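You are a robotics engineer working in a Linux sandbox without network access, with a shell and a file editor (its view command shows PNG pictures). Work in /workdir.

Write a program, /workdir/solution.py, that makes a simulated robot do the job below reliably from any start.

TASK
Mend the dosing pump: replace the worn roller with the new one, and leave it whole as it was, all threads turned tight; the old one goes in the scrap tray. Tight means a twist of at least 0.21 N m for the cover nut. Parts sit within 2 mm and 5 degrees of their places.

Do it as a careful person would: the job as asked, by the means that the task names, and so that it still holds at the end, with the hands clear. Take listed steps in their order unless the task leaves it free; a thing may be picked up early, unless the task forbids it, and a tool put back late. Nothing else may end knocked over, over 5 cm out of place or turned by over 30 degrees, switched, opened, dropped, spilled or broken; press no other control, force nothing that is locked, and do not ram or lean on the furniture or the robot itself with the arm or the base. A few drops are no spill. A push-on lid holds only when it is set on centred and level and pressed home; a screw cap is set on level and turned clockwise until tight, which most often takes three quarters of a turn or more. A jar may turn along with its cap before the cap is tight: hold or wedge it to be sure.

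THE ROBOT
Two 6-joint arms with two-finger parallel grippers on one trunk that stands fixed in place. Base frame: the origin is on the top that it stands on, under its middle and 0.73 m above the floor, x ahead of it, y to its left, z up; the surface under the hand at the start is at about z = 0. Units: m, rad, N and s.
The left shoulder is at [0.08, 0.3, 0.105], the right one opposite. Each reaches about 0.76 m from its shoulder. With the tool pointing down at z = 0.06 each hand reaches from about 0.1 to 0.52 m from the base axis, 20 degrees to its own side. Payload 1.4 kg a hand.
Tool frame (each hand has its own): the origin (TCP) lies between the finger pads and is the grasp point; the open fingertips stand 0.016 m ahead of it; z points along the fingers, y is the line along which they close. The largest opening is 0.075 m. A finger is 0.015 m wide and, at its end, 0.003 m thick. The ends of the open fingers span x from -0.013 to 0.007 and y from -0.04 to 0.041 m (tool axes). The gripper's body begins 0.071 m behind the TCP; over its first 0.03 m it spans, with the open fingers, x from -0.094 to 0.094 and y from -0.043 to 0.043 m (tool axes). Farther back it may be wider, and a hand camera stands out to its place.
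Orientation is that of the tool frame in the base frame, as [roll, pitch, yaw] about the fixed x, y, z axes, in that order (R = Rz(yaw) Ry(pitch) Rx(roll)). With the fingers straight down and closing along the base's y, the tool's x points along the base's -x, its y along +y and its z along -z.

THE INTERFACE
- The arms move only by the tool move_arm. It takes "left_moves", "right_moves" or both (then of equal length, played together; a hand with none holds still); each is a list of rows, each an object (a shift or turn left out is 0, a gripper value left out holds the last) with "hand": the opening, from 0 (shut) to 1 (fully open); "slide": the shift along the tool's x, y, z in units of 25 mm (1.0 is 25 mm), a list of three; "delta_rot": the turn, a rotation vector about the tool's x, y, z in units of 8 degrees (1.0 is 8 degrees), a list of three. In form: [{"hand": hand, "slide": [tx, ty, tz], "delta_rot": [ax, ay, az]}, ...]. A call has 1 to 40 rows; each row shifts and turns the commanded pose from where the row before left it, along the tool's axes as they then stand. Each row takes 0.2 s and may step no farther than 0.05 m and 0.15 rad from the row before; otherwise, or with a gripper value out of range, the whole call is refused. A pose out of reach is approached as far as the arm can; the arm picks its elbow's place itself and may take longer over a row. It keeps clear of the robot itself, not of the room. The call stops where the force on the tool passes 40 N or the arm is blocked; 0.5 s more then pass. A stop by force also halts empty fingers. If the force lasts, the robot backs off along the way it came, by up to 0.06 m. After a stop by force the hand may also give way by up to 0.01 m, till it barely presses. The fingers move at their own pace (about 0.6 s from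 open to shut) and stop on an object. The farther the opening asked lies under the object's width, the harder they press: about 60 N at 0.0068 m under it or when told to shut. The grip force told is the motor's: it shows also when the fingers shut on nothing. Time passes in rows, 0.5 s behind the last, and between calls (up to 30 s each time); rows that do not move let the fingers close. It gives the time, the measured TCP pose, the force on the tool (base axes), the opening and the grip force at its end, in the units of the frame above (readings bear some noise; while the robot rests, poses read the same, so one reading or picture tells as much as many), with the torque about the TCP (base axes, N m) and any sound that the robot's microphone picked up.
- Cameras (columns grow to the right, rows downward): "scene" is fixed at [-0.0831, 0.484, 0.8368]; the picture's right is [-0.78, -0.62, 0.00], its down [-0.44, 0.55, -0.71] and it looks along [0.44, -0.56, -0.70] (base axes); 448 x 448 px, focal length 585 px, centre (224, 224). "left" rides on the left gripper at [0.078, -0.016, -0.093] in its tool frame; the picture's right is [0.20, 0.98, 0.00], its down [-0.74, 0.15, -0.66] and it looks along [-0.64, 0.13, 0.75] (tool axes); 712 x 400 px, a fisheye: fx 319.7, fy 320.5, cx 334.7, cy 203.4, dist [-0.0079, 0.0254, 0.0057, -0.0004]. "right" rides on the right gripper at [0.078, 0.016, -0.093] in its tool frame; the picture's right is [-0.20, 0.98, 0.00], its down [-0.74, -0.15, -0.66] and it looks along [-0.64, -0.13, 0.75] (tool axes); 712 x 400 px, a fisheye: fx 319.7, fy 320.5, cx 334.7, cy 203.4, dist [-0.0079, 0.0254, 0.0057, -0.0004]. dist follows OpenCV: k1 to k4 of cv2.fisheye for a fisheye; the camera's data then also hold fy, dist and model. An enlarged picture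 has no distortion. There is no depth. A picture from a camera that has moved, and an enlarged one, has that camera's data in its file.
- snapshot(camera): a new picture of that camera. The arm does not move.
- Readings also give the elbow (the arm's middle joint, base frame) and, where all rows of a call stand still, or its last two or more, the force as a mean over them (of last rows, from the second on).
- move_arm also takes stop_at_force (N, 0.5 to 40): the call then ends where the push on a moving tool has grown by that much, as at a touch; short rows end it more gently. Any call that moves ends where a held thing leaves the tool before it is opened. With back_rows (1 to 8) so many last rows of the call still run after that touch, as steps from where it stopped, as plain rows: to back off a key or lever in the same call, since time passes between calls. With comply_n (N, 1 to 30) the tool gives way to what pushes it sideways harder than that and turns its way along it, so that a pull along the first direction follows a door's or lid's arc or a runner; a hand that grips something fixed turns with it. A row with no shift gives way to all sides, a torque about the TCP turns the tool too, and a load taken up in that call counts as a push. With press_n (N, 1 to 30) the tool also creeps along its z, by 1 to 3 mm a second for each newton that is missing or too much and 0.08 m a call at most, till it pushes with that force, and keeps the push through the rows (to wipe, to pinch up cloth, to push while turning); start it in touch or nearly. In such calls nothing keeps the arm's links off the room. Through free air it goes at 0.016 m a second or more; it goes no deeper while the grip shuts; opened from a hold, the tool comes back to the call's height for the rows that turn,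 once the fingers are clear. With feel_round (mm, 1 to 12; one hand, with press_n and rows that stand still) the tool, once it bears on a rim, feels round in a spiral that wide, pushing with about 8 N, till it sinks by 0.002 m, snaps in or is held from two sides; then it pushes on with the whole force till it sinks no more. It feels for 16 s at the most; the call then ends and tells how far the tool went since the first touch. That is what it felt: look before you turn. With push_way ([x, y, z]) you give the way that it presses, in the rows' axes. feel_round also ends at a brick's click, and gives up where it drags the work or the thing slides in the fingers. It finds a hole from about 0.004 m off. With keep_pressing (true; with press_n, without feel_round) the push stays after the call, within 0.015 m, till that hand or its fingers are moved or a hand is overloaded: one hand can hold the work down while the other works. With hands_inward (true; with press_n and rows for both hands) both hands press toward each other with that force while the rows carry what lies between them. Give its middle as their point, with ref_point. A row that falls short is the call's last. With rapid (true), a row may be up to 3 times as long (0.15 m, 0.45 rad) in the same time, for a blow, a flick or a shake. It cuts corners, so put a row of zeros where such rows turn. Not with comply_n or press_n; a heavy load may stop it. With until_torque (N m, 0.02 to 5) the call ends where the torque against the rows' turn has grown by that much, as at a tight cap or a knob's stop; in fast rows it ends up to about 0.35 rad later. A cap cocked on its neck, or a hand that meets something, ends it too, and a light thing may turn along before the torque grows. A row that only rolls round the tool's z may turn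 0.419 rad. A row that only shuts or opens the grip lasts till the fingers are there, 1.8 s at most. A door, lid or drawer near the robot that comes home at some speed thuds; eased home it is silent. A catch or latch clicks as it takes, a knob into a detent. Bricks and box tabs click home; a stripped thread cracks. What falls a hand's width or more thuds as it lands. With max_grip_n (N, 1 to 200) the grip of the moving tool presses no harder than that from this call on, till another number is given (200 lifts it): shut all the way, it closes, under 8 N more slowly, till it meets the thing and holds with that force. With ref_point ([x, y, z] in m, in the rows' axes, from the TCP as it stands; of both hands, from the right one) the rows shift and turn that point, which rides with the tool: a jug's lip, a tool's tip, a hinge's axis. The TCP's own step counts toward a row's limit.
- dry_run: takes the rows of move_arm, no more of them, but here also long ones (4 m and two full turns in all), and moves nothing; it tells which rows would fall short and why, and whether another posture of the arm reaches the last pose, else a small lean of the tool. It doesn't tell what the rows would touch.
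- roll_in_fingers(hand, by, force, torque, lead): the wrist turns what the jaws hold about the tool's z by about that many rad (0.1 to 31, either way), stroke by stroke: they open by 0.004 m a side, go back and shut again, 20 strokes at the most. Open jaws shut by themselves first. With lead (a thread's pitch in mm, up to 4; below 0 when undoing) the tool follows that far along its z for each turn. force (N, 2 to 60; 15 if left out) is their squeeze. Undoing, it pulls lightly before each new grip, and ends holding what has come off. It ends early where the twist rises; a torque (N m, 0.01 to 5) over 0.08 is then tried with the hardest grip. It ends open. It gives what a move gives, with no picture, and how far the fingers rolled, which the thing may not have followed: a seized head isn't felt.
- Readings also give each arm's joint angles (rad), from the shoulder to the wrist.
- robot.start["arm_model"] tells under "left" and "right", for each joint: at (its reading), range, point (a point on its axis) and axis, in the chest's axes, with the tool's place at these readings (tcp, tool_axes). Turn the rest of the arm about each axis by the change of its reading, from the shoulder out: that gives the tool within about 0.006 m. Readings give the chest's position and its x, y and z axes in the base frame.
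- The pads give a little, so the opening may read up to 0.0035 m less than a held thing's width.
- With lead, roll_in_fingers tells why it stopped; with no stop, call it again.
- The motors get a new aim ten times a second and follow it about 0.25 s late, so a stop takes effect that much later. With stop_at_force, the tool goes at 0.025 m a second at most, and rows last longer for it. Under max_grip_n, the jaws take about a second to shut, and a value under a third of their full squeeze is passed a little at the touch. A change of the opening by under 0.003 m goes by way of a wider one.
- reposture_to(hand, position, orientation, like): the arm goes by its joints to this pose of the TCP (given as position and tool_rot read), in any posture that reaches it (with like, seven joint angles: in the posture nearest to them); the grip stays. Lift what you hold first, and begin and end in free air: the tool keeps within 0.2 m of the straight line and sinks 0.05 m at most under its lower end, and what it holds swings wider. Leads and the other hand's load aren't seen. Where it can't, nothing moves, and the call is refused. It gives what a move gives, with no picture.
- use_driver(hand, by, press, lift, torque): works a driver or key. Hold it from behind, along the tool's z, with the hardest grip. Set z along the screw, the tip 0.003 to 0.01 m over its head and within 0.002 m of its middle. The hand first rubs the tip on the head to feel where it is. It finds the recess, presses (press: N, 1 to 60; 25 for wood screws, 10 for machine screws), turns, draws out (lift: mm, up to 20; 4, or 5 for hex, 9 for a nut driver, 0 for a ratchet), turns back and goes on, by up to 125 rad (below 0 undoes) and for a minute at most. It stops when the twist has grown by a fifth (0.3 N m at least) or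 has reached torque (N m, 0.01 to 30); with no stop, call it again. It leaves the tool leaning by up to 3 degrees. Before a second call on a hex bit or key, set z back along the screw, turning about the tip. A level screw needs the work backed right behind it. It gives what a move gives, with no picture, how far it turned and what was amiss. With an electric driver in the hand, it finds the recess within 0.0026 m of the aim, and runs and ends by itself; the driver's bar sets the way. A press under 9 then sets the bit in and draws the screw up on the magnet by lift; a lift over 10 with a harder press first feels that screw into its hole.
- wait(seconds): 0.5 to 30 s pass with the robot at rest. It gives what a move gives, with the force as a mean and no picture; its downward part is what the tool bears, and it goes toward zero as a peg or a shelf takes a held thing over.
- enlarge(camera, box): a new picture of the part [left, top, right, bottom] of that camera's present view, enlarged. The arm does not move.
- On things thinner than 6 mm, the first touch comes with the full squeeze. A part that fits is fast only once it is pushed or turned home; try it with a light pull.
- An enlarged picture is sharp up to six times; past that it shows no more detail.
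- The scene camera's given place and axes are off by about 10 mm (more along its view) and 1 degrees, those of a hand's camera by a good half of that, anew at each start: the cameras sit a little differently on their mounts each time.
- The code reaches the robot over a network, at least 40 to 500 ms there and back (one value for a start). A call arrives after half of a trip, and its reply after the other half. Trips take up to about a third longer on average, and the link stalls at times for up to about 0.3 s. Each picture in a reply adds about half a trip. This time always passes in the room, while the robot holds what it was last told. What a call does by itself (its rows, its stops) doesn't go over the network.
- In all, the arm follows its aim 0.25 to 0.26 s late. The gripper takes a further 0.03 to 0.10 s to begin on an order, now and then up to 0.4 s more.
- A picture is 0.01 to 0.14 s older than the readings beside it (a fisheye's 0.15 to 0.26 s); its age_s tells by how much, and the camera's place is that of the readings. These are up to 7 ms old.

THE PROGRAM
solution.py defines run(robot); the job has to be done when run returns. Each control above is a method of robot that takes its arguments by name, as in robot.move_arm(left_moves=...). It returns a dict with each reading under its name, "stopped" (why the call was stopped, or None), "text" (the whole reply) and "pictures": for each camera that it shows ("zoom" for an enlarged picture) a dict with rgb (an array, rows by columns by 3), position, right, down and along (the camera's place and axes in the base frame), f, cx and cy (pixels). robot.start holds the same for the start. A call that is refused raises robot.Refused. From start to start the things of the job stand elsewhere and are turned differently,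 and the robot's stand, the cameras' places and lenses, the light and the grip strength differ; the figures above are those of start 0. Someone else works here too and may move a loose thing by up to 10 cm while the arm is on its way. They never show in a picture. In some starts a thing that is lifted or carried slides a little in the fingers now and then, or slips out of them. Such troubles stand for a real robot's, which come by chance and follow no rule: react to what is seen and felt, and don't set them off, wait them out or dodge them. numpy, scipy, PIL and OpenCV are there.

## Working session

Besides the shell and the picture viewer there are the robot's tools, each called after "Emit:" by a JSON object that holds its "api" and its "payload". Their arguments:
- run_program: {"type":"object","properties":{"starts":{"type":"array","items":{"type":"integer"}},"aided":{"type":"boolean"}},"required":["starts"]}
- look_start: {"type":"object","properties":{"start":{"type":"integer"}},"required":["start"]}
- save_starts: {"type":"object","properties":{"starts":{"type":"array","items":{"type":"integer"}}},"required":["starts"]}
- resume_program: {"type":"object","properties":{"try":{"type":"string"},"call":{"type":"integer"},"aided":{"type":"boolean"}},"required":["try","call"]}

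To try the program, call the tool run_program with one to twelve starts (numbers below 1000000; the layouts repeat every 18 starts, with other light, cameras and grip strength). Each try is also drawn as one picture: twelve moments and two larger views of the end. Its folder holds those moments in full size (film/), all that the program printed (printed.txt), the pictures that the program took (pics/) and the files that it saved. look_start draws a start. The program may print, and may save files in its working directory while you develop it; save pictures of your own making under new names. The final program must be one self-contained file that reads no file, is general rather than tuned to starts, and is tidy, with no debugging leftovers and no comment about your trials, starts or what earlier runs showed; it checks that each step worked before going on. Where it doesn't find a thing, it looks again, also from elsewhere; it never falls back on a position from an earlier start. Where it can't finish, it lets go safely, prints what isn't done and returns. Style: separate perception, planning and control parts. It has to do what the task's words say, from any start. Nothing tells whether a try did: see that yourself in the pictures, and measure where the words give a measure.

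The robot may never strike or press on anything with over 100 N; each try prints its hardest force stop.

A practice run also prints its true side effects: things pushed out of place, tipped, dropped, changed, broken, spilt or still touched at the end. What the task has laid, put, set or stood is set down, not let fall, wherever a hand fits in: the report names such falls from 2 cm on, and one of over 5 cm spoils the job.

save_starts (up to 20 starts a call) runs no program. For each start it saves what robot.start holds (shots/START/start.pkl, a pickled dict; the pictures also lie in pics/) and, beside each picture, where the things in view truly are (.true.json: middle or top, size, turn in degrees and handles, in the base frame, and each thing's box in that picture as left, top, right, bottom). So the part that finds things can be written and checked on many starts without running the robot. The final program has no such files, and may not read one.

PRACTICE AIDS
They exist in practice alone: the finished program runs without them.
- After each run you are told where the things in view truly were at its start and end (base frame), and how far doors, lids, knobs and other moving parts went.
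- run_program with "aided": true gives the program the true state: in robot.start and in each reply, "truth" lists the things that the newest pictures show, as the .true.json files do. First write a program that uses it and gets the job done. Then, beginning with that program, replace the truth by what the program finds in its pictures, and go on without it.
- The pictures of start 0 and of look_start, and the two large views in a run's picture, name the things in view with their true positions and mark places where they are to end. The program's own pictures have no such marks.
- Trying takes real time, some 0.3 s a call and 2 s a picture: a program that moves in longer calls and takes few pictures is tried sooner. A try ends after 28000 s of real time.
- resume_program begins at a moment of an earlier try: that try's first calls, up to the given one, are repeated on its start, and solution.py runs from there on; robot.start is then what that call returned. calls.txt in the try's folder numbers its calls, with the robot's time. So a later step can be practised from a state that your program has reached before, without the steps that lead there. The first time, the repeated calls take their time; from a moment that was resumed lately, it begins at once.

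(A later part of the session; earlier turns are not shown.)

```bash
cd /workdir/dev; cat src/10_geom* src/20_chain* src/30_shapes* src/35_models*
```

```text
from dataclasses import dataclass, replace
from itertools import product

import cv2
import numpy as np
from scipy import ndimage
from scipy.spatial import ConvexHull
from scipy.spatial.transform import Rotation

# ======================================================================================
# Geometry
# ======================================================================================

X, Y, Z = np.eye(3)


def unit(v):
    v = np.asarray(v, float)
    return v / np.maximum(np.linalg.norm(v, axis=-1, keepdims=True), 1e-12)


def rot(vector):
    return Rotation.from_rotvec(vector).as_matrix()


def rotvec(matrix):
    return Rotation.from_matrix(matrix[:3, :3]).as_rotvec()


def frame(position=(0, 0, 0), axes=None):
    pose = np.eye(4)
    pose[:3, 3] = position
    if axes is not None:
        pose[:3, :3] = axes
    return pose


def inv(pose):
    return frame(-pose[:3, :3].T @ pose[:3, 3], pose[:3, :3].T)


def apply(pose, points):
    return np.asarray(points) @ pose[:3, :3].T + pose[:3, 3]


def nudged(pose, step):
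    """The pose shifted and turned about its own origin, along the axes of its parent frame."""
    return frame(pose[:3, 3] + step[:3], rot(step[3:]) @ pose[:3, :3])


def difference(pose, other):
    """The step that nudges `other` into `pose`."""
    return np.r_[pose[:3, 3] - other[:3, 3], rotvec(pose[:3, :3] @ other[:3, :3].T)]


def wrap(angle, period=2 * np.pi):
    return (angle + period / 2) % period - period / 2


def raised(pose, height):
    return frame(pose[:3, 3] + height * Z, pose[:3, :3])


def level(position, yaw=0.0):
    return frame(position, rot(Z * yaw))


def yaw_of(pose):
    """The turn about the vertical, read from the y axis, so that it also gives a pitched hand's heading."""
    return np.arctan2(-pose[0, 1], pose[1, 1])


def tilt_of(pose):
    return np.arccos(np.clip(pose[2, 2], -1, 1))


def circle(radius, count):
    angles = np.linspace(0, 2 * np.pi, count, endpoint=False)
    return radius * np.c_[np.cos(angles), np.sin(angles), 0 * angles]


def apart(pose, other):
    return np.linalg.norm(pose[:2, 3] - other[:2, 3])


class Chain:
    """Kinematics of one arm, from the model that the robot gives at the start."""

    USED = [0, 1, 3, 4, 5, 6]

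    def __init__(self, start, side):
        model = start["arm_model"][side]
        chest = frame(start["chest position"], np.array(start["chest axes"]).T)
        self.home = np.array(model["at"])[self.USED]
        self.low, self.high = np.array(model["range"])[self.USED].T
        self.points = apply(chest, np.array(model["point"])[self.USED])
        self.axes = unit(np.array(model["axis"])[self.USED] @ chest[:3, :3].T)
        self.tip = chest @ frame(model["tcp"], Rotation.from_matrix(np.array(model["tool_axes"]).T).as_matrix())

    def links(self, q):
        """A point on each joint's axis, the axes, and the tool's pose."""
        turns = rot(self.axes * (q - self.home)[:, None])
        pose, points, axes = np.eye(4), [], []
        for turn, point, axis in zip(turns, self.points, self.axes):
            points.append(apply(pose, point))
            axes.append(pose[:3, :3] @ axis)
            pose = pose @ frame(point - turn @ point, turn)
        return np.array(points), np.array(axes), pose @ self.tip

    def tool(self, q):
        return self.links(q)[2]

    def jacobian(self, q):
        points, axes, tool = self.links(q)
        return np.vstack([np.cross(axes, tool[:3, 3] - points).T, axes.T]), tool

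    def solve(self, pose, seed, margin=0.0):
        """Joint angles near `seed` that give the pose, or None."""
        q = np.array(seed, float)
        for _ in range(30):
            jacobian, tool = self.jacobian(q)
            error = difference(pose, tool)
            if np.abs(error).max() < 1e-5:
                inside = (q > self.low + margin).all() and (q < self.high - margin).all()
                return q if inside else None
            step = np.linalg.solve(jacobian.T @ jacobian + 1e-6 * np.eye(6), jacobian.T @ error)
            q = np.clip(q + step * min(1.0, 0.5 / np.abs(step).max()), self.low - 0.2, self.high + 0.2)
        return None


class Drum:
    """An upright cylinder or tube, with its edges bevelled. A clear one shows its outline but hides nothing."""

    def __init__(self, radius, bottom, top, bore=0.0, bevel=0.0, at=(0.0, 0.0), clear=False, drawn=True):
        self.radius, self.bottom, self.top, self.bore, self.bevel = radius, bottom, top, bore, bevel
        self.at, self.clear, self.drawn = np.array(at, float), clear, drawn

    def rim(self, radius, height):
        outward = circle(1.0, int(np.clip(radius * 2400, 14, 64)))
        return outward * radius + np.r_[self.at, height], np.cross(Z, outward)

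    def edges(self, eye):
        if not self.drawn:
            return []
        found = []
        for inward, down in sorted({(self.bevel, 0.0), (0.0, self.bevel)}):
            found += [self.rim(self.radius - inward, height) for height in (self.top - down, self.bottom + down)]
            if self.bore:
                found.append(self.rim(self.bore + inward, self.top - down))
        away = eye[:2] - self.at
        if np.hypot(*away) > 1.2 * self.radius:
            for side in (1, -1):
                angle = np.arctan2(away[1], away[0]) + side * np.arccos(self.radius / np.hypot(*away))
                foot = self.at + self.radius * np.array([np.cos(angle), np.sin(angle)])
                found.append(segment(np.r_[foot, self.bottom], np.r_[foot, self.top], 0.002))
        return found

    def hides(self, points, eye, slack=0.0003):
        if self.clear:
            return np.zeros(len(points), bool)
        ray, flat = eye - points, points[:, :2] - self.at
        square, half = (ray[:, :2] ** 2).sum(1) + 1e-12, (flat * ray[:, :2]).sum(1)

        def chord(radius):
            root = np.sqrt(np.maximum(half ** 2 - square * ((flat ** 2).sum(1) - radius ** 2), 0))
            return (-half - root) / square, (-half + root) / square

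        rise = np.where(np.abs(ray[:, 2]) < 1e-9, 1e-9, ray[:, 2])
        levels = (np.array([[self.bottom + slack], [self.top - slack]]) - points[:, 2]) / rise
        enter, leave = chord(self.radius - slack)
        enter = np.maximum(np.maximum(enter, levels.min(0)), 0)
        leave = np.minimum(np.minimum(leave, levels.max(0)), 1)
        hit = leave > enter
        if self.bore:
            first, last = chord(self.bore + slack)
            hit &= (first > enter) | (last < leave)
        return hit

    def distance(self, points):
        radial = np.hypot(*(points[:, :2] - self.at).T)
        sideways = np.maximum(radial - self.radius, self.bore - radial) if self.bore else radial - self.radius
        return outside(np.c_[sideways, np.maximum(self.bottom - points[:, 2], points[:, 2] - self.top)])


class Ring(Drum):
    """A level circle that shows on a face."""

    def __init__(self, radius, height, at=(0.0, 0.0)):
        super().__init__(radius, height, height, at=at, clear=True)

    def edges(self, eye):
        return [self.rim(self.radius, self.top)]


class Block:
    """A box along the axes, with rounded edges. Of a sharp one only the top's edges are drawn."""

    def __init__(self, low, high, rounding=0.0, drawn=True):
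        self.low, self.high, self.rounding, self.drawn = np.array(low, float), np.array(high, float), rounding, drawn
        self.top, self.radius = self.high[2], np.hypot(*self.high[:2])

    def edges(self, eye):
        if not self.drawn:
            return []
        ends, found = np.array([self.low + self.rounding, self.high - self.rounding]), []
        for along in range(3):
            across = [(along + 1) % 3, (along + 2) % 3]
            for corner in ((0, 0), (0, 1), (1, 0), (1, 1)):
                line, signs = ends.copy(), 2 * np.array(corner) - 1
                line[:, across] = ends[corner, across]
                if self.rounding:
                    away = (eye[across] - line[0, across]) * signs
                    spread = np.arccos(min(1.0, self.rounding / np.hypot(*away)))
                    angle = min(wrap(np.arctan2(away[1], away[0]) + np.array([spread, -spread]) - np.pi / 4), key=abs)
                    if abs(angle) > np.pi / 4:
                        continue
                    line[:, across] += self.rounding * signs * [np.cos(angle + np.pi / 4), np.sin(angle + np.pi / 4)]
                elif line[:, 2].min() < self.high[2]:
                    continue
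                found.append(segment(*line, 0.005))
        return found

    def hides(self, points, eye):
        slack = 0.0003 + 0.3 * self.rounding
        ray = np.where(np.abs(eye - points) < 1e-9, 1e-9, eye - points)
        one, other = (self.low + slack - points) / ray, (self.high - slack - points) / ray
        return np.minimum(np.maximum(one, other).min(1), 1) > np.maximum(np.minimum(one, other).max(1), 0)

    def distance(self, points):
        return outside(np.maximum(self.low - points, points - self.high) + self.rounding) - self.rounding


class Hull:
    """A convex body that hides what is behind it, with a margin, and some lines that show on it."""

    def __init__(self, corners, lines=(), margin=0.0012):
        self.planes, self.lines, self.margin = ConvexHull(corners).equations, lines, margin

    def edges(self, eye):
        return [segment(a, b, 0.001) for a, b in self.lines]

    def hides(self, points, eye):
        height = points @ self.planes[:, :3].T + self.planes[:, 3] - self.margin
        rate = (eye - points) @ self.planes[:, :3].T
        cut = -height / np.where(np.abs(rate) < 1e-12, 1e-12, rate)
        enter, leave = np.where(rate < 0, cut, 0).max(1), np.where(rate >= 0, cut, 1).min(1)
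        return np.minimum(leave, 1) > np.maximum(enter, 0)


def segment(a, b, spacing):
    """Sample points and tangents along a straight edge."""
    a, b = np.asarray(a, float), np.asarray(b, float)
    count = max(2, int(np.linalg.norm(b - a) / spacing))
    return np.linspace(a, b, count + 2)[1:-1], np.tile(unit(b - a), (count, 1))


def outside(excess):
    """Signed distance from a box-like region, given the excess over its bounds along each axis."""
    return np.linalg.norm(np.maximum(excess, 0), axis=1) + np.minimum(excess.max(1), 0)


class Body:
    """Solids, or further bodies, that share a pose."""

    def __init__(self, solids, pose=None):
        self.solids, self.pose = list(solids), np.eye(4) if pose is None else pose

    def moved(self, pose):
        return Body(self.solids, pose)

    def edges(self, eye):
        eye = apply(inv(self.pose), eye)
        return [(apply(self.pose, points), tangents @ self.pose[:3, :3].T)
                for solid in self.solids for points, tangents in solid.edges(eye)]

    def hides(self, points, eye):
        points, eye = apply(inv(self.pose), points), apply(inv(self.pose), eye)
        return np.any([solid.hides(points, eye) for solid in self.solids], axis=0)

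    def distance(self, points):
        local = apply(inv(self.pose), points)
        return np.min([solid.distance(local) for solid in self.solids], axis=0)


# ======================================================================================
# Models of the things (m). A thing's origin is the middle of its underside.
# ======================================================================================

HOUSING_TOP, PIN_TOP, SHAFT_TOP = 0.045, 0.081, 0.121
THREAD_LEAD, THREAD_LENGTH = 0.001, 0.006
HOUSING = [Block((-0.07, -0.065, 0.003), (0.07, 0.065, HOUSING_TOP), 0.005),
           Block((-0.06, -0.078, 0), (0.06, 0.078, 0.003))]
HEAD = [Drum(0.0398, HOUSING_TOP, 0.057, bore=0.035), Drum(0.0345, HOUSING_TOP, 0.055, bore=0.029, drawn=False),
        Drum(0.004, 0.049, 0.1042), Drum(0.0028, 0.105, 0.1204), Ring(0.002, SHAFT_TOP)]
PIN_PLACES = [0.02 * np.array([np.cos(angle), np.sin(angle)]) for angle in np.radians([0, 120, 240])]
PINS = [solid for at in PIN_PLACES for solid in (Drum(0.003, 0.049, 0.0801, at=at), Ring(0.002, PIN_TOP, at))]

RED, BLUE, BROWN, WHITE, DARK = (1, -0.5, -0.5), (-1, 0, 1), (0, 1, -1), (0, 0.5, 0.5), (-0.34, -0.33, -0.33)


@dataclass
class Kind:
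    """What is known of one kind of thing."""

    name: str
    solids: list
    patch: tuple            # height and radius of the coloured patch that it is found by
    tint: tuple             # the patch's colour
    contrast: float         # how far the patch stands out in that colour, at the least
    period: float = 0.0     # the turn after which it looks the same; 0 for a round thing
    width: float = 0.0      # between the fingers
    grip: float = 0.0       # height of the fingertips over its underside
    pitches: tuple = ()     # of the hand that grips it (degrees), the best first
    seat: float = 0.0       # height of its underside in the pump
    rest: float = 0.0       # how far above that it comes to rest when it is put on
    post: float = 0.0       # top of the post that it sits on
    ledges: tuple = ()      # heights of its underside at which it can catch on the way down the post

    @property
    def gaps(self):
        """The fingers' opening while they hold it, and while they pass it."""
        return self.width - 0.0015, self.width + 0.01

    @property
    def yaws(self):
        """Turns from which a fit reaches any other."""
        return np.arange(0, self.period or 0.1, np.pi / 9)

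    @property
    def height(self):
        return max(solid.top for solid in self.solids)

    @property
    def radius(self):
        return max(solid.radius for solid in self.solids)


NUT = Kind("cover nut", [Drum(0.0138, 0.003, 0.016, bore=0.00325, bevel=0.0005), Drum(0.006, 0, 0.003, drawn=False)],
           (0.016, 0.014), RED, 0.5, width=0.028, grip=0.0045, pitches=(0, 10, 20), seat=0.109, rest=THREAD_LENGTH, post=SHAFT_TOP, ledges=(SHAFT_TOP,))
COVER = Kind("cover", [Drum(0.0442, 0, 0.051, clear=True), Drum(0.0138, 0.052, 0.064, bore=0.0046)],
             (0.062, 0.014), DARK, 0.25, width=0.028, grip=0.054, pitches=(20, 25, 30),
             seat=HOUSING_TOP, post=SHAFT_TOP, ledges=(0.072, 0.057))
DISC = Kind("rotor disc", [Drum(0.0279, 0, 0.006), Drum(0.01, 0.006, 0.0178, bore=0.0048),
                           *(Ring(0.0035, 0.006, at) for at in PIN_PLACES)],
            (0.006, 0.028), BLUE, 0.45, period=2 * np.pi / 3, width=0.02, grip=0.008, pitches=(15, 20, 25, 30),
            seat=0.073, post=SHAFT_TOP, ledges=(SHAFT_TOP, 0.105, PIN_TOP))
ROLLER = Kind("new roller", [Drum(0.008, 0, 0.024, bore=0.00325, bevel=0.00045)], (0.024, 0.008), WHITE, 0.18,
              width=0.016, grip=0.011, pitches=(10, 0, 20, 30), seat=0.049, post=PIN_TOP, ledges=(PIN_TOP,))
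WORN_ROLLER = replace(ROLLER, name="worn roller", tint=BROWN, contrast=0.25, pitches=(20, 10, 30))

TRAY_HALF, TRAY_FLOOR, TRAY_RIM = np.array([0.0425, 0.055]), 0.004, 0.028
TRAY = Kind("scrap tray",
            [Block((*-TRAY_HALF, -0.001), (*TRAY_HALF, 0)),
             *(Block((*low, 0), (*high, TRAY_RIM))
               for wall in ((0.003, 0.11), (0.085, 0.003))
               for low, high in ((-TRAY_HALF, -TRAY_HALF + wall), (TRAY_HALF - wall, TRAY_HALF)))],
            (0.016, 0.055), RED, 0.5, period=np.pi)

PAD = np.array([0.001, 0, 0.009])
FINGER_NEAR, FINGER_TIP, FINGER_FAR = 0.00665, 0.0157, -0.0037
FINGER_SECTIONS = np.array([(FINGER_TIP, FINGER_FAR, 0.0028), (-0.0122, -0.028, 0.0076),
                            (-0.05, -0.055, 0.024), (-0.071, -0.07, 0.026)])
PALM = [Block((-0.094, -0.085, -0.13), (0.014, 0.085, -0.058), drawn=False),
        Block((0.014, -0.043, -0.13), (0.105, 0.043, -0.071), drawn=False)]


def finger_section(z, gap):
    """The corners of a cut through the finger on the tool's +y side."""
    far, thickness = (np.interp(-z, -FINGER_SECTIONS[:, 0], FINGER_SECTIONS[:, k]) for k in (1, 2))
    return np.array([(x, gap / 2 + y, z) for x in (FINGER_NEAR, far) for y in (0, thickness)])


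def finger_solids(gap):
    """The hand in the tool's frame, with the edges that its camera sees of the open fingers."""
    solids = PALM[:1]
    back = np.array([(6.65, 3.0, 13.5), (6.65, 7.6, -12.2), (6.65, 13.8, -27)]) / 1000 + Y * gap / 2
    face = np.array([(6.65, 0, 14.9), (-3.7, 0, 14.9), (-4.7, 0, 14.5), (-11.3, 0, 7.5), (-20.25, 0, -3.3)]) / 1000
    face = face + Y * gap / 2
    for mirror in ([1, 1, 1], [1, -1, 1]):
        cuts = [finger_section(z, gap) * mirror for z in FINGER_SECTIONS[:, 0]]
        lines = [line * mirror for line in (back[:2], back[1:], face[:2], face[2:4], face[3:])]
        solids += [Hull(np.vstack(cuts[:2]), lines), Hull(np.vstack(cuts[1:]))]
    return solids


def hand_points(gap):
    """Points on the hand's surface, in the tool's frame."""
    finger = []
    for z in FINGER_TIP - np.r_[0:45:3, 45:70:6] / 1000:
        corners = finger_section(z, gap)
        finger += [np.linspace(corners[k], corners[k + 2], 12) for k in (0, 1)]
    palm = [np.stack(np.meshgrid(*np.linspace(block.low[:2], block.high[:2], 8).T, [block.low[2], block.high[2]]), -1)
            for block in PALM]
    return np.vstack([*finger, np.vstack(finger) * [1, -1, 1], *(points.reshape(-1, 3) for points in palm)])


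class Thing:
    """One loose thing. Its pose is None while it is not known."""

    def __init__(self, kind):
        self.kind, self.pose, self.seat, self.seated = kind, None, None, False
        self.last_place, self.missed_at = None, []

    @property
    def body(self):
        return Body(self.kind.solids, self.pose)

    @property
    def lift(self):
        """How far it is above its seat."""
        return self.pose[2, 3] - self.kind.seat

    def forget(self):
        self.last_place, self.pose, self.seated = self.pose[:3, 3], None, False


GRID_STEP = 0.002
TABLE = np.stack(np.broadcast_arrays(*np.ogrid[0.06:0.56:GRID_STEP, -0.44:0.26:GRID_STEP], 0.0), -1)


def on_table(values, points):
    """The values of the table's cells under the points."""
    cells = np.moveaxis((points - TABLE[0, 0])[..., :2], -1, 0) / GRID_STEP
    return ndimage.map_coordinates(values, cells, order=0, mode="nearest")


class Ground:
    """How often the pictures have shown each cell of the table, and how often it looked bare."""

    def __init__(self):
        self.shown, self.looked_bare = np.zeros((2, *TABLE.shape[:2]), int)

    @property
    def bare(self):
        return ndimage.uniform_filter(1.0 * (2 * self.looked_bare > self.shown), 5) > 0.5

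    def clearance(self):
        """For each cell, the distance to the nearest one that is not known to be bare."""
        return ndimage.distance_transform_edt(np.pad(self.bare, 1))[1:-1, 1:-1] * GRID_STEP

    def headroom(self, points):
        """Heights over the clutter, which is taken to rise steeply from the edge of the bare table."""
        clutter = 1.4 * GRID_STEP * ndimage.distance_transform_edt(~self.bare) * (self.shown > 0)
        return points[..., 2] - on_table(clutter, points)


class Bench:
    """What is believed to be where."""

    def __init__(self):
        self.nut, self.cover, self.disc, self.worn, self.roller, self.tray = self.things = [
            Thing(kind) for kind in (NUT, COVER, DISC, WORN_ROLLER, ROLLER, TRAY)]
        self.pump, self.rotor, self.sound_rollers = None, None, []
        self.ground, self.load, self.hold = Ground(), None, None

    def seat(self, thing, at=(0.0, 0.0), yaw=0.0):
        """Notes a thing as sitting in the pump."""
        thing.pose = thing.seat = self.pump @ level((*at, thing.kind.seat), yaw)
        thing.seated = True

    def pump_body(self, without=None):
        solids = HOUSING + HEAD + self.sound_rollers
        solids += [] if self.rotor is None else [Body(PINS, level((0, 0, 0), self.rotor))]
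        solids += [Body(thing.kind.solids if self.rotor is not None else round_solids(thing.kind),
                        inv(self.pump) @ thing.pose) for thing in self.things if thing.seated and thing is not without]
        return Body(solids, self.pump)

    def loose_bodies(self, without=None):
        return [thing.body for thing in self.things if thing.pose is not None and not thing.seated and thing is not without]

    def bodies(self, without=None):
        return ([] if self.pump is None else [self.pump_body(without)]) + self.loose_bodies(without)


def round_solids(kind):
    """The solids that look the same however the thing is turned."""
    return [solid for solid in kind.solids if not solid.at.any()]
```

```bash
cd /workdir/dev; cat src/40_vision* src/45_calib*
```

```text
# ======================================================================================
# Perception
# ======================================================================================


class Camera:
    """A pinhole camera at some pose, and the bodies that ride with it, in its frame."""

    def __init__(self, pose, focal, centre, size, riders):
        self.pose, self.focal, self.centre, self.size, self.riders = pose, focal, centre, size, riders

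    @property
    def eye(self):
        return self.pose[:3, 3]

    def depth(self, points):
        return (np.asarray(points) - self.eye) @ self.pose[:3, 2]

    def project(self, points):
        local = apply(inv(self.pose), points)
        return self.centre + self.focal * local[..., :2] / np.maximum(local[..., 2:], 1e-3)

    def shows(self, points, bodies=()):
        pixels = self.project(points)
        seen = (self.depth(points) > 0.02) & (pixels > 3).all(1) & (pixels < self.size - 4).all(1)
        for body in [*(Body([rider], self.pose) for rider in self.riders), *bodies]:
            seen[seen] &= ~body.hides(points[seen], self.eye)
        return seen


class View(Camera):
    """An undistorted picture, taken by the hand's camera at these joint angles."""

    BINS = 8

    def __init__(self, picture, pose, joints, riders):
        self.rgb = np.asarray(picture["rgb"])[..., :3]
        super().__init__(pose, float(picture["f"]), np.array([picture["cx"], picture["cy"]]) - 0.5,
                         np.array(self.rgb.shape[1::-1]), riders)
        self.joints, self._gaps = joints, None
        self.smooth = cv2.GaussianBlur(self.rgb.astype(np.float32), (0, 0), 1.0)

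    def sample(self, pixels):
        pixels = np.asarray(pixels, np.float32)
        grid = pixels.reshape(len(pixels), -1, 2)
        colours = cv2.remap(self.smooth, grid[..., 0], grid[..., 1], cv2.INTER_LINEAR, borderMode=cv2.BORDER_REPLICATE)
        return colours.reshape(pixels.shape[:-1] + (3,))

    def tone(self, points, tint):
        """The colour at the points, as a weighted sum of the logarithms of red, green and blue."""
        return np.log(self.sample(self.project(points)) + 6) @ np.array(tint, np.float32)

    def flow(self, points, pivot):
        """How the points' pixels move as their body is nudged about `pivot` (points by 2 by 6)."""
        local = apply(inv(self.pose), points)
        by_shift = (self.pose[:3, :2].T - (local[:, :2] / local[:, 2:])[:, :, None] * self.pose[:3, 2])
        by_shift = by_shift * self.focal / local[:, 2, None, None]
        return np.concatenate([by_shift, np.cross((points - pivot)[:, None], by_shift)], axis=2)

    def edge_gaps(self):
        """For each direction, every pixel's distance to the nearest edge with that normal."""
        if self._gaps is None:
            dx, dy = (cv2.Sobel(self.smooth, cv2.CV_32F, *order, scale=4) for order in ((1, 0), (0, 1)))
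            strongest = (dx ** 2 + dy ** 2).argmax(2)[..., None]
            dx, dy = (np.take_along_axis(d, strongest, 2)[..., 0] for d in (dx, dy))
            edges = cv2.Canny(dx.astype(np.int16), dy.astype(np.int16), 60, 110, L2gradient=True) > 0
            normal = np.arctan2(dy, dx)
            self._gaps = np.array([
                cv2.distanceTransform(
                    (~(edges & (np.abs(wrap(normal - k * np.pi / self.BINS, np.pi)) < 0.33))).astype(np.uint8),
                    cv2.DIST_L2, 3)
                for k in range(self.BINS)])
        return self._gaps

    def edge_offsets(self, pixels, normals, reach):
        """Along each normal, the offset of the likeliest edge within reach, and its contrast."""
        steps = np.arange(-reach - 1, reach + 1.01, 0.5)
        line, along = pixels[:, None] + normals[:, None] * steps[:, None], normals[:, None, ::-1] * [1, -1]
        profile = sum(self.sample(line + k * along) for k in (-2, 0, 2)) / 3
        slope = np.linalg.norm(profile[:, 2:] - profile[:, :-2], axis=2)
        before, here, after = slope[:, :-2], slope[:, 1:-1], slope[:, 2:]
        merit = np.sqrt(np.minimum(here, 30)) * np.exp(-(steps[2:-2] / reach) ** 2) * ((here > before) & (here >= after))
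        best = np.arange(len(pixels)), merit.argmax(1)
        fraction = (before - after)[best] / np.minimum((before - 2 * here + after)[best], -1e-6)
        return steps[2:-2][best[1]] + 0.25 * np.clip(fraction, -1, 1), here[best] * (merit[best] > 0)


class Fit:
    """A body's pose as a picture shows it; `information` is what the picture alone tells about it."""

    def __init__(self, pose, information, score, count):
        self.pose, self.information, self.score, self.count = pose, information, score, count


def outline(view, body, others, solid=True):
    """The body's edge points that the view shows, with their pixels and image normals."""
    points, tangents = (np.vstack(column) for column in zip(*body.edges(view.eye)))
    seen = view.shows(points, [*others, body] if solid else others)
    points, tangents = points[seen], tangents[seen]
    pixels = view.project(points)
    return points, pixels, unit(view.project(points + 1e-4 * tangents) - pixels)[:, ::-1] * [1, -1]


def coarse_steps(view, points, pixels, normals, flow, spread, count):
    """Searches the whole spread of a pose for the nudges that lay the outline on edges."""
    rng = np.random.default_rng(0)
    pick = rng.permutation(len(points))[:160]
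    pixels, flow, gaps = pixels[pick], flow[pick], view.edge_gaps()
    bins = np.round(np.arctan2(normals[pick, 1], normals[pick, 0]) / np.pi * view.BINS).astype(int) % view.BINS
    root = np.linalg.cholesky(spread + 1e-14 * np.eye(6))
    motion = (flow @ root).reshape(-1, 6)
    strengths, ways = np.linalg.eigh(motion.T @ motion / len(pixels))
    strengths = np.sqrt(np.maximum(strengths, 1e-9))
    blur, draws = max(2.0, strengths.max() / 4), rng.normal(size=(2500, 6)) * 1.2
    draws[0] = 0
    while True:
        at = np.round(pixels + (draws @ motion.T).reshape(len(draws), -1, 2)).astype(int)
        at = np.clip(at, 0, view.size - 1)
        gap = gaps[bins, at[..., 1], at[..., 0]]
        merit = (1 / (1 + (gap / blur) ** 2) + 1 / (1 + (gap / 2) ** 2)).mean(1) - 0.004 * (draws ** 2).sum(1)
        draws = draws[np.argsort(-merit)[:60]]
        if blur < 1.2:
            break
        blur *= 0.7
        jitter = (rng.normal(size=(1500, 6)) * np.minimum(0.6, blur * 1.2 / strengths)) @ ways.T
        draws = np.vstack([draws, np.repeat(draws, 25, 0) + jitter])
    chosen = []
    for draw in draws:
        if all(np.linalg.norm(motion @ (draw - other)) > 2.5 * np.sqrt(len(pixels)) for other in chosen):
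            chosen.append(draw)
    return [root @ draw for draw in chosen[:count]]


def refine(view, body, prior, spread, others, solid):
    """Pulls the outline onto the nearest edges, against the prior."""
    stiffness = np.linalg.inv(spread + 1e-14 * np.eye(6))
    for reach in (6, 5, 4, 3, 3, 2.5):
        points, pixels, normals = outline(view, body, others, solid)
        if len(points) < 12:
            return None
        offsets, contrast = view.edge_offsets(pixels, normals, reach)
        rows = np.einsum("ni,nij->nj", normals, view.flow(points, body.pose[:3, 3]))
        blur = 0.5 + 0.00008 * view.focal / view.depth(points)
        trust = np.minimum(contrast / 8, 1) ** 2 / blur ** 2 / max(1.0, len(points) / 40)
        step, drift = np.zeros(6), difference(body.pose, prior)
        for _ in range(4):
            weights = trust / (1 + ((offsets - rows @ step) / (blur * reach / 2.5)) ** 2)
            information = rows.T @ (rows * weights[:, None])
            step = np.linalg.solve(information + stiffness, rows.T @ (weights * offsets) - stiffness @ drift)
        body = body.moved(nudged(body.pose, step))
    matched = (np.abs(offsets - rows @ step) < 1.5 * blur) & (contrast > 2.5)
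    return Fit(body.pose, information, matched.mean(), int(matched.sum()))


def align(view, body, spread, others=(), solid=True):
    """Fits a body to the picture, starting from its pose, whose error has the covariance `spread`."""
    points, pixels, normals = outline(view, body, others, solid)
    if len(points) < 12:
        return None
    steps = [np.zeros(6), *coarse_steps(view, points, pixels, normals, view.flow(points, body.pose[:3, 3]), spread, 3)]
    fits = [refine(view, body.moved(nudged(body.pose, step)), body.pose, spread, others, solid) for step in steps]

    def merit(fit):
        drift = difference(fit.pose, body.pose)
        return fit.score - 0.003 * drift @ np.linalg.solve(spread + 1e-14 * np.eye(6), drift)

    return max(filter(None, fits), key=merit, default=None)


def spread_of(shift, turn, axes=np.eye(3)):
    """A pose's covariance from its standard deviations along (m) and about (degrees) the given axes."""
    both = np.kron(np.eye(2), axes)
    return both @ np.diag(np.r_[np.ones(3) * shift, np.radians(np.ones(3) * turn)] ** 2) @ both.T


def carry_over(origin, point):
    """Turns a nudge about `origin` into the same motion as a nudge about `point`."""
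    matrix = np.eye(6)
    matrix[:3, 3:] = np.cross(np.eye(3), point - origin).T
    return matrix


def camera_pose(picture):
    axes = np.c_[picture["right"], picture["down"], picture["along"]]
    return frame(picture["position"], Rotation.from_matrix(axes).as_matrix())


class Calibration:
    """A Kalman filter for where the hand and its camera truly are, given the joints' readings.

    It learns from pictures of the pump, which stands level and fixes the frame, and of the fingers.
    """

    OFFSET, SAG, PLAY, MOUNT, BASE, LOCAL = (
        slice(0, 6), slice(6, 9), slice(9, 10), slice(10, 16), slice(16, 22), slice(22, 28))
    LOCAL_SIGMA = 0.002

    def __init__(self, chain, mount):
        self.chain, self.given_mount, self.last_way = chain, mount, 0.0
        self.state = np.zeros(28)
        self.state[self.SAG], self.state[self.PLAY] = (0.01, 0.05, 0.0), -0.002
        self.spread = np.diag(np.r_[[0.02] * 3, [0.03] * 3, 0.02, 0.04, 0.04, 0.0015, [0.004] * 3, [0.009] * 3,
                                    0.02, 0.02, 0.002, 1e-4, 1e-4, 0.05, [self.LOCAL_SIGMA] * 6] ** 2)

    @property
    def mount(self):
        return nudged(self.given_mount, self.state[self.MOUNT])

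    @property
    def base(self):
        return nudged(np.eye(4), self.state[self.BASE])

    def joint_terms(self, q):
        """The matrix that turns the state into the joints' errors at this posture."""
        points, axes, tool = self.chain.links(q)
        terms = np.zeros((6, len(self.state)))
        terms[:, self.OFFSET] = terms[:, self.LOCAL] = np.eye(6)
        levers = np.cross(apply(tool, [0, 0, -0.11]) - points[1:4], -Z)
        terms[1:4, self.SAG] = np.diag((levers * axes[1:4]).sum(1) - [0.25, 0.22, 0.0])
        terms[0, self.PLAY] = self.last_way
        return terms

    def tool(self, q):
        return self.base @ self.chain.tool(q + self.joint_terms(q) @ self.state)

    def camera(self, q):
        return self.tool(q) @ self.mount

    def joints_for(self, tool, seed, margin=0.0):
        """The readings at which the hand truly has this pose, or None."""
        true = self.chain.solve(inv(self.base) @ tool, seed, -0.15)
        if true is None:
            return None
        q = true - self.joint_terms(true - self.state[self.OFFSET]) @ self.state
        return q if (q > self.chain.low + margin).all() and (q < self.chain.high - margin).all() else None

    def sensitivity(self, q, point):
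        """How the camera moves, as a nudge about `point`, for each change of the state."""
        terms = self.joint_terms(q)
        jacobian, tool = self.chain.jacobian(q + terms @ self.state)
        tool = self.base @ tool
        matrix = carry_over(tool[:3, 3], point) @ np.kron(np.eye(2), self.base[:3, :3]) @ jacobian @ terms
        matrix[:, self.MOUNT] = carry_over((tool @ self.mount)[:3, 3], point) @ np.kron(np.eye(2), tool[:3, :3])
        matrix[:, self.BASE] = carry_over(self.base[:3, 3], point)
        return matrix

    def view_spread(self, q, point):
        matrix = self.sensitivity(q, point)
        return matrix @ self.spread @ matrix.T

    def moved(self, before, after):
        """The errors that belong to one posture fade as the arm leaves it."""
        change = after - before
        self.last_way = float(np.clip(self.last_way + change[0] / 0.003, -1, 1))
        keep = np.exp(-0.1 * np.abs(change).any() - np.linalg.norm(change) / 0.3)
        fade = np.ones(len(self.state))
        fade[self.LOCAL] = keep
        self.state, self.spread = self.state * fade, self.spread * np.outer(fade, fade)
        self.spread[self.LOCAL, self.LOCAL] += np.eye(6) * (1 - keep ** 2) * self.LOCAL_SIGMA ** 2

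    def update(self, measure):
        """`measure` gives, at the present state, the error, its sensitivity and its information."""
        prior, stiffness = self.state.copy(), np.linalg.inv(self.spread)
        for _ in range(4):
            error, matrix, information = measure()
            total = stiffness + matrix.T @ information @ matrix
            self.state = self.state + np.linalg.solve(
                total, matrix.T @ information @ error + stiffness @ (prior - self.state))
        self.spread = np.linalg.inv(total)
        self.spread = (self.spread + self.spread.T) / 2

    def learn_fixed(self, view, fit, true_pose):
        """Takes in that a body known to be at `true_pose` was seen at the fitted pose."""
        seen = inv(view.pose) @ fit.pose
        self.update(lambda: (difference(true_pose, self.camera(view.joints) @ seen),
                             self.sensitivity(view.joints, true_pose[:3, 3]), fit.information))
        view.pose = self.camera(view.joints)

    def learn_fingers(self, view, fit):
        """Takes in where the fingers, which mark the tool's frame, were seen."""
        seen, axes = inv(view.pose) @ fit.pose, np.kron(np.eye(2), fit.pose[:3, :3])

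        def measure():
            matrix = np.zeros((6, len(self.state)))
            matrix[:, self.MOUNT] = carry_over(self.mount[:3, 3], np.zeros(3))
            return difference(np.eye(4), self.mount @ seen), matrix, axes.T @ fit.information @ axes

        self.update(measure)
```

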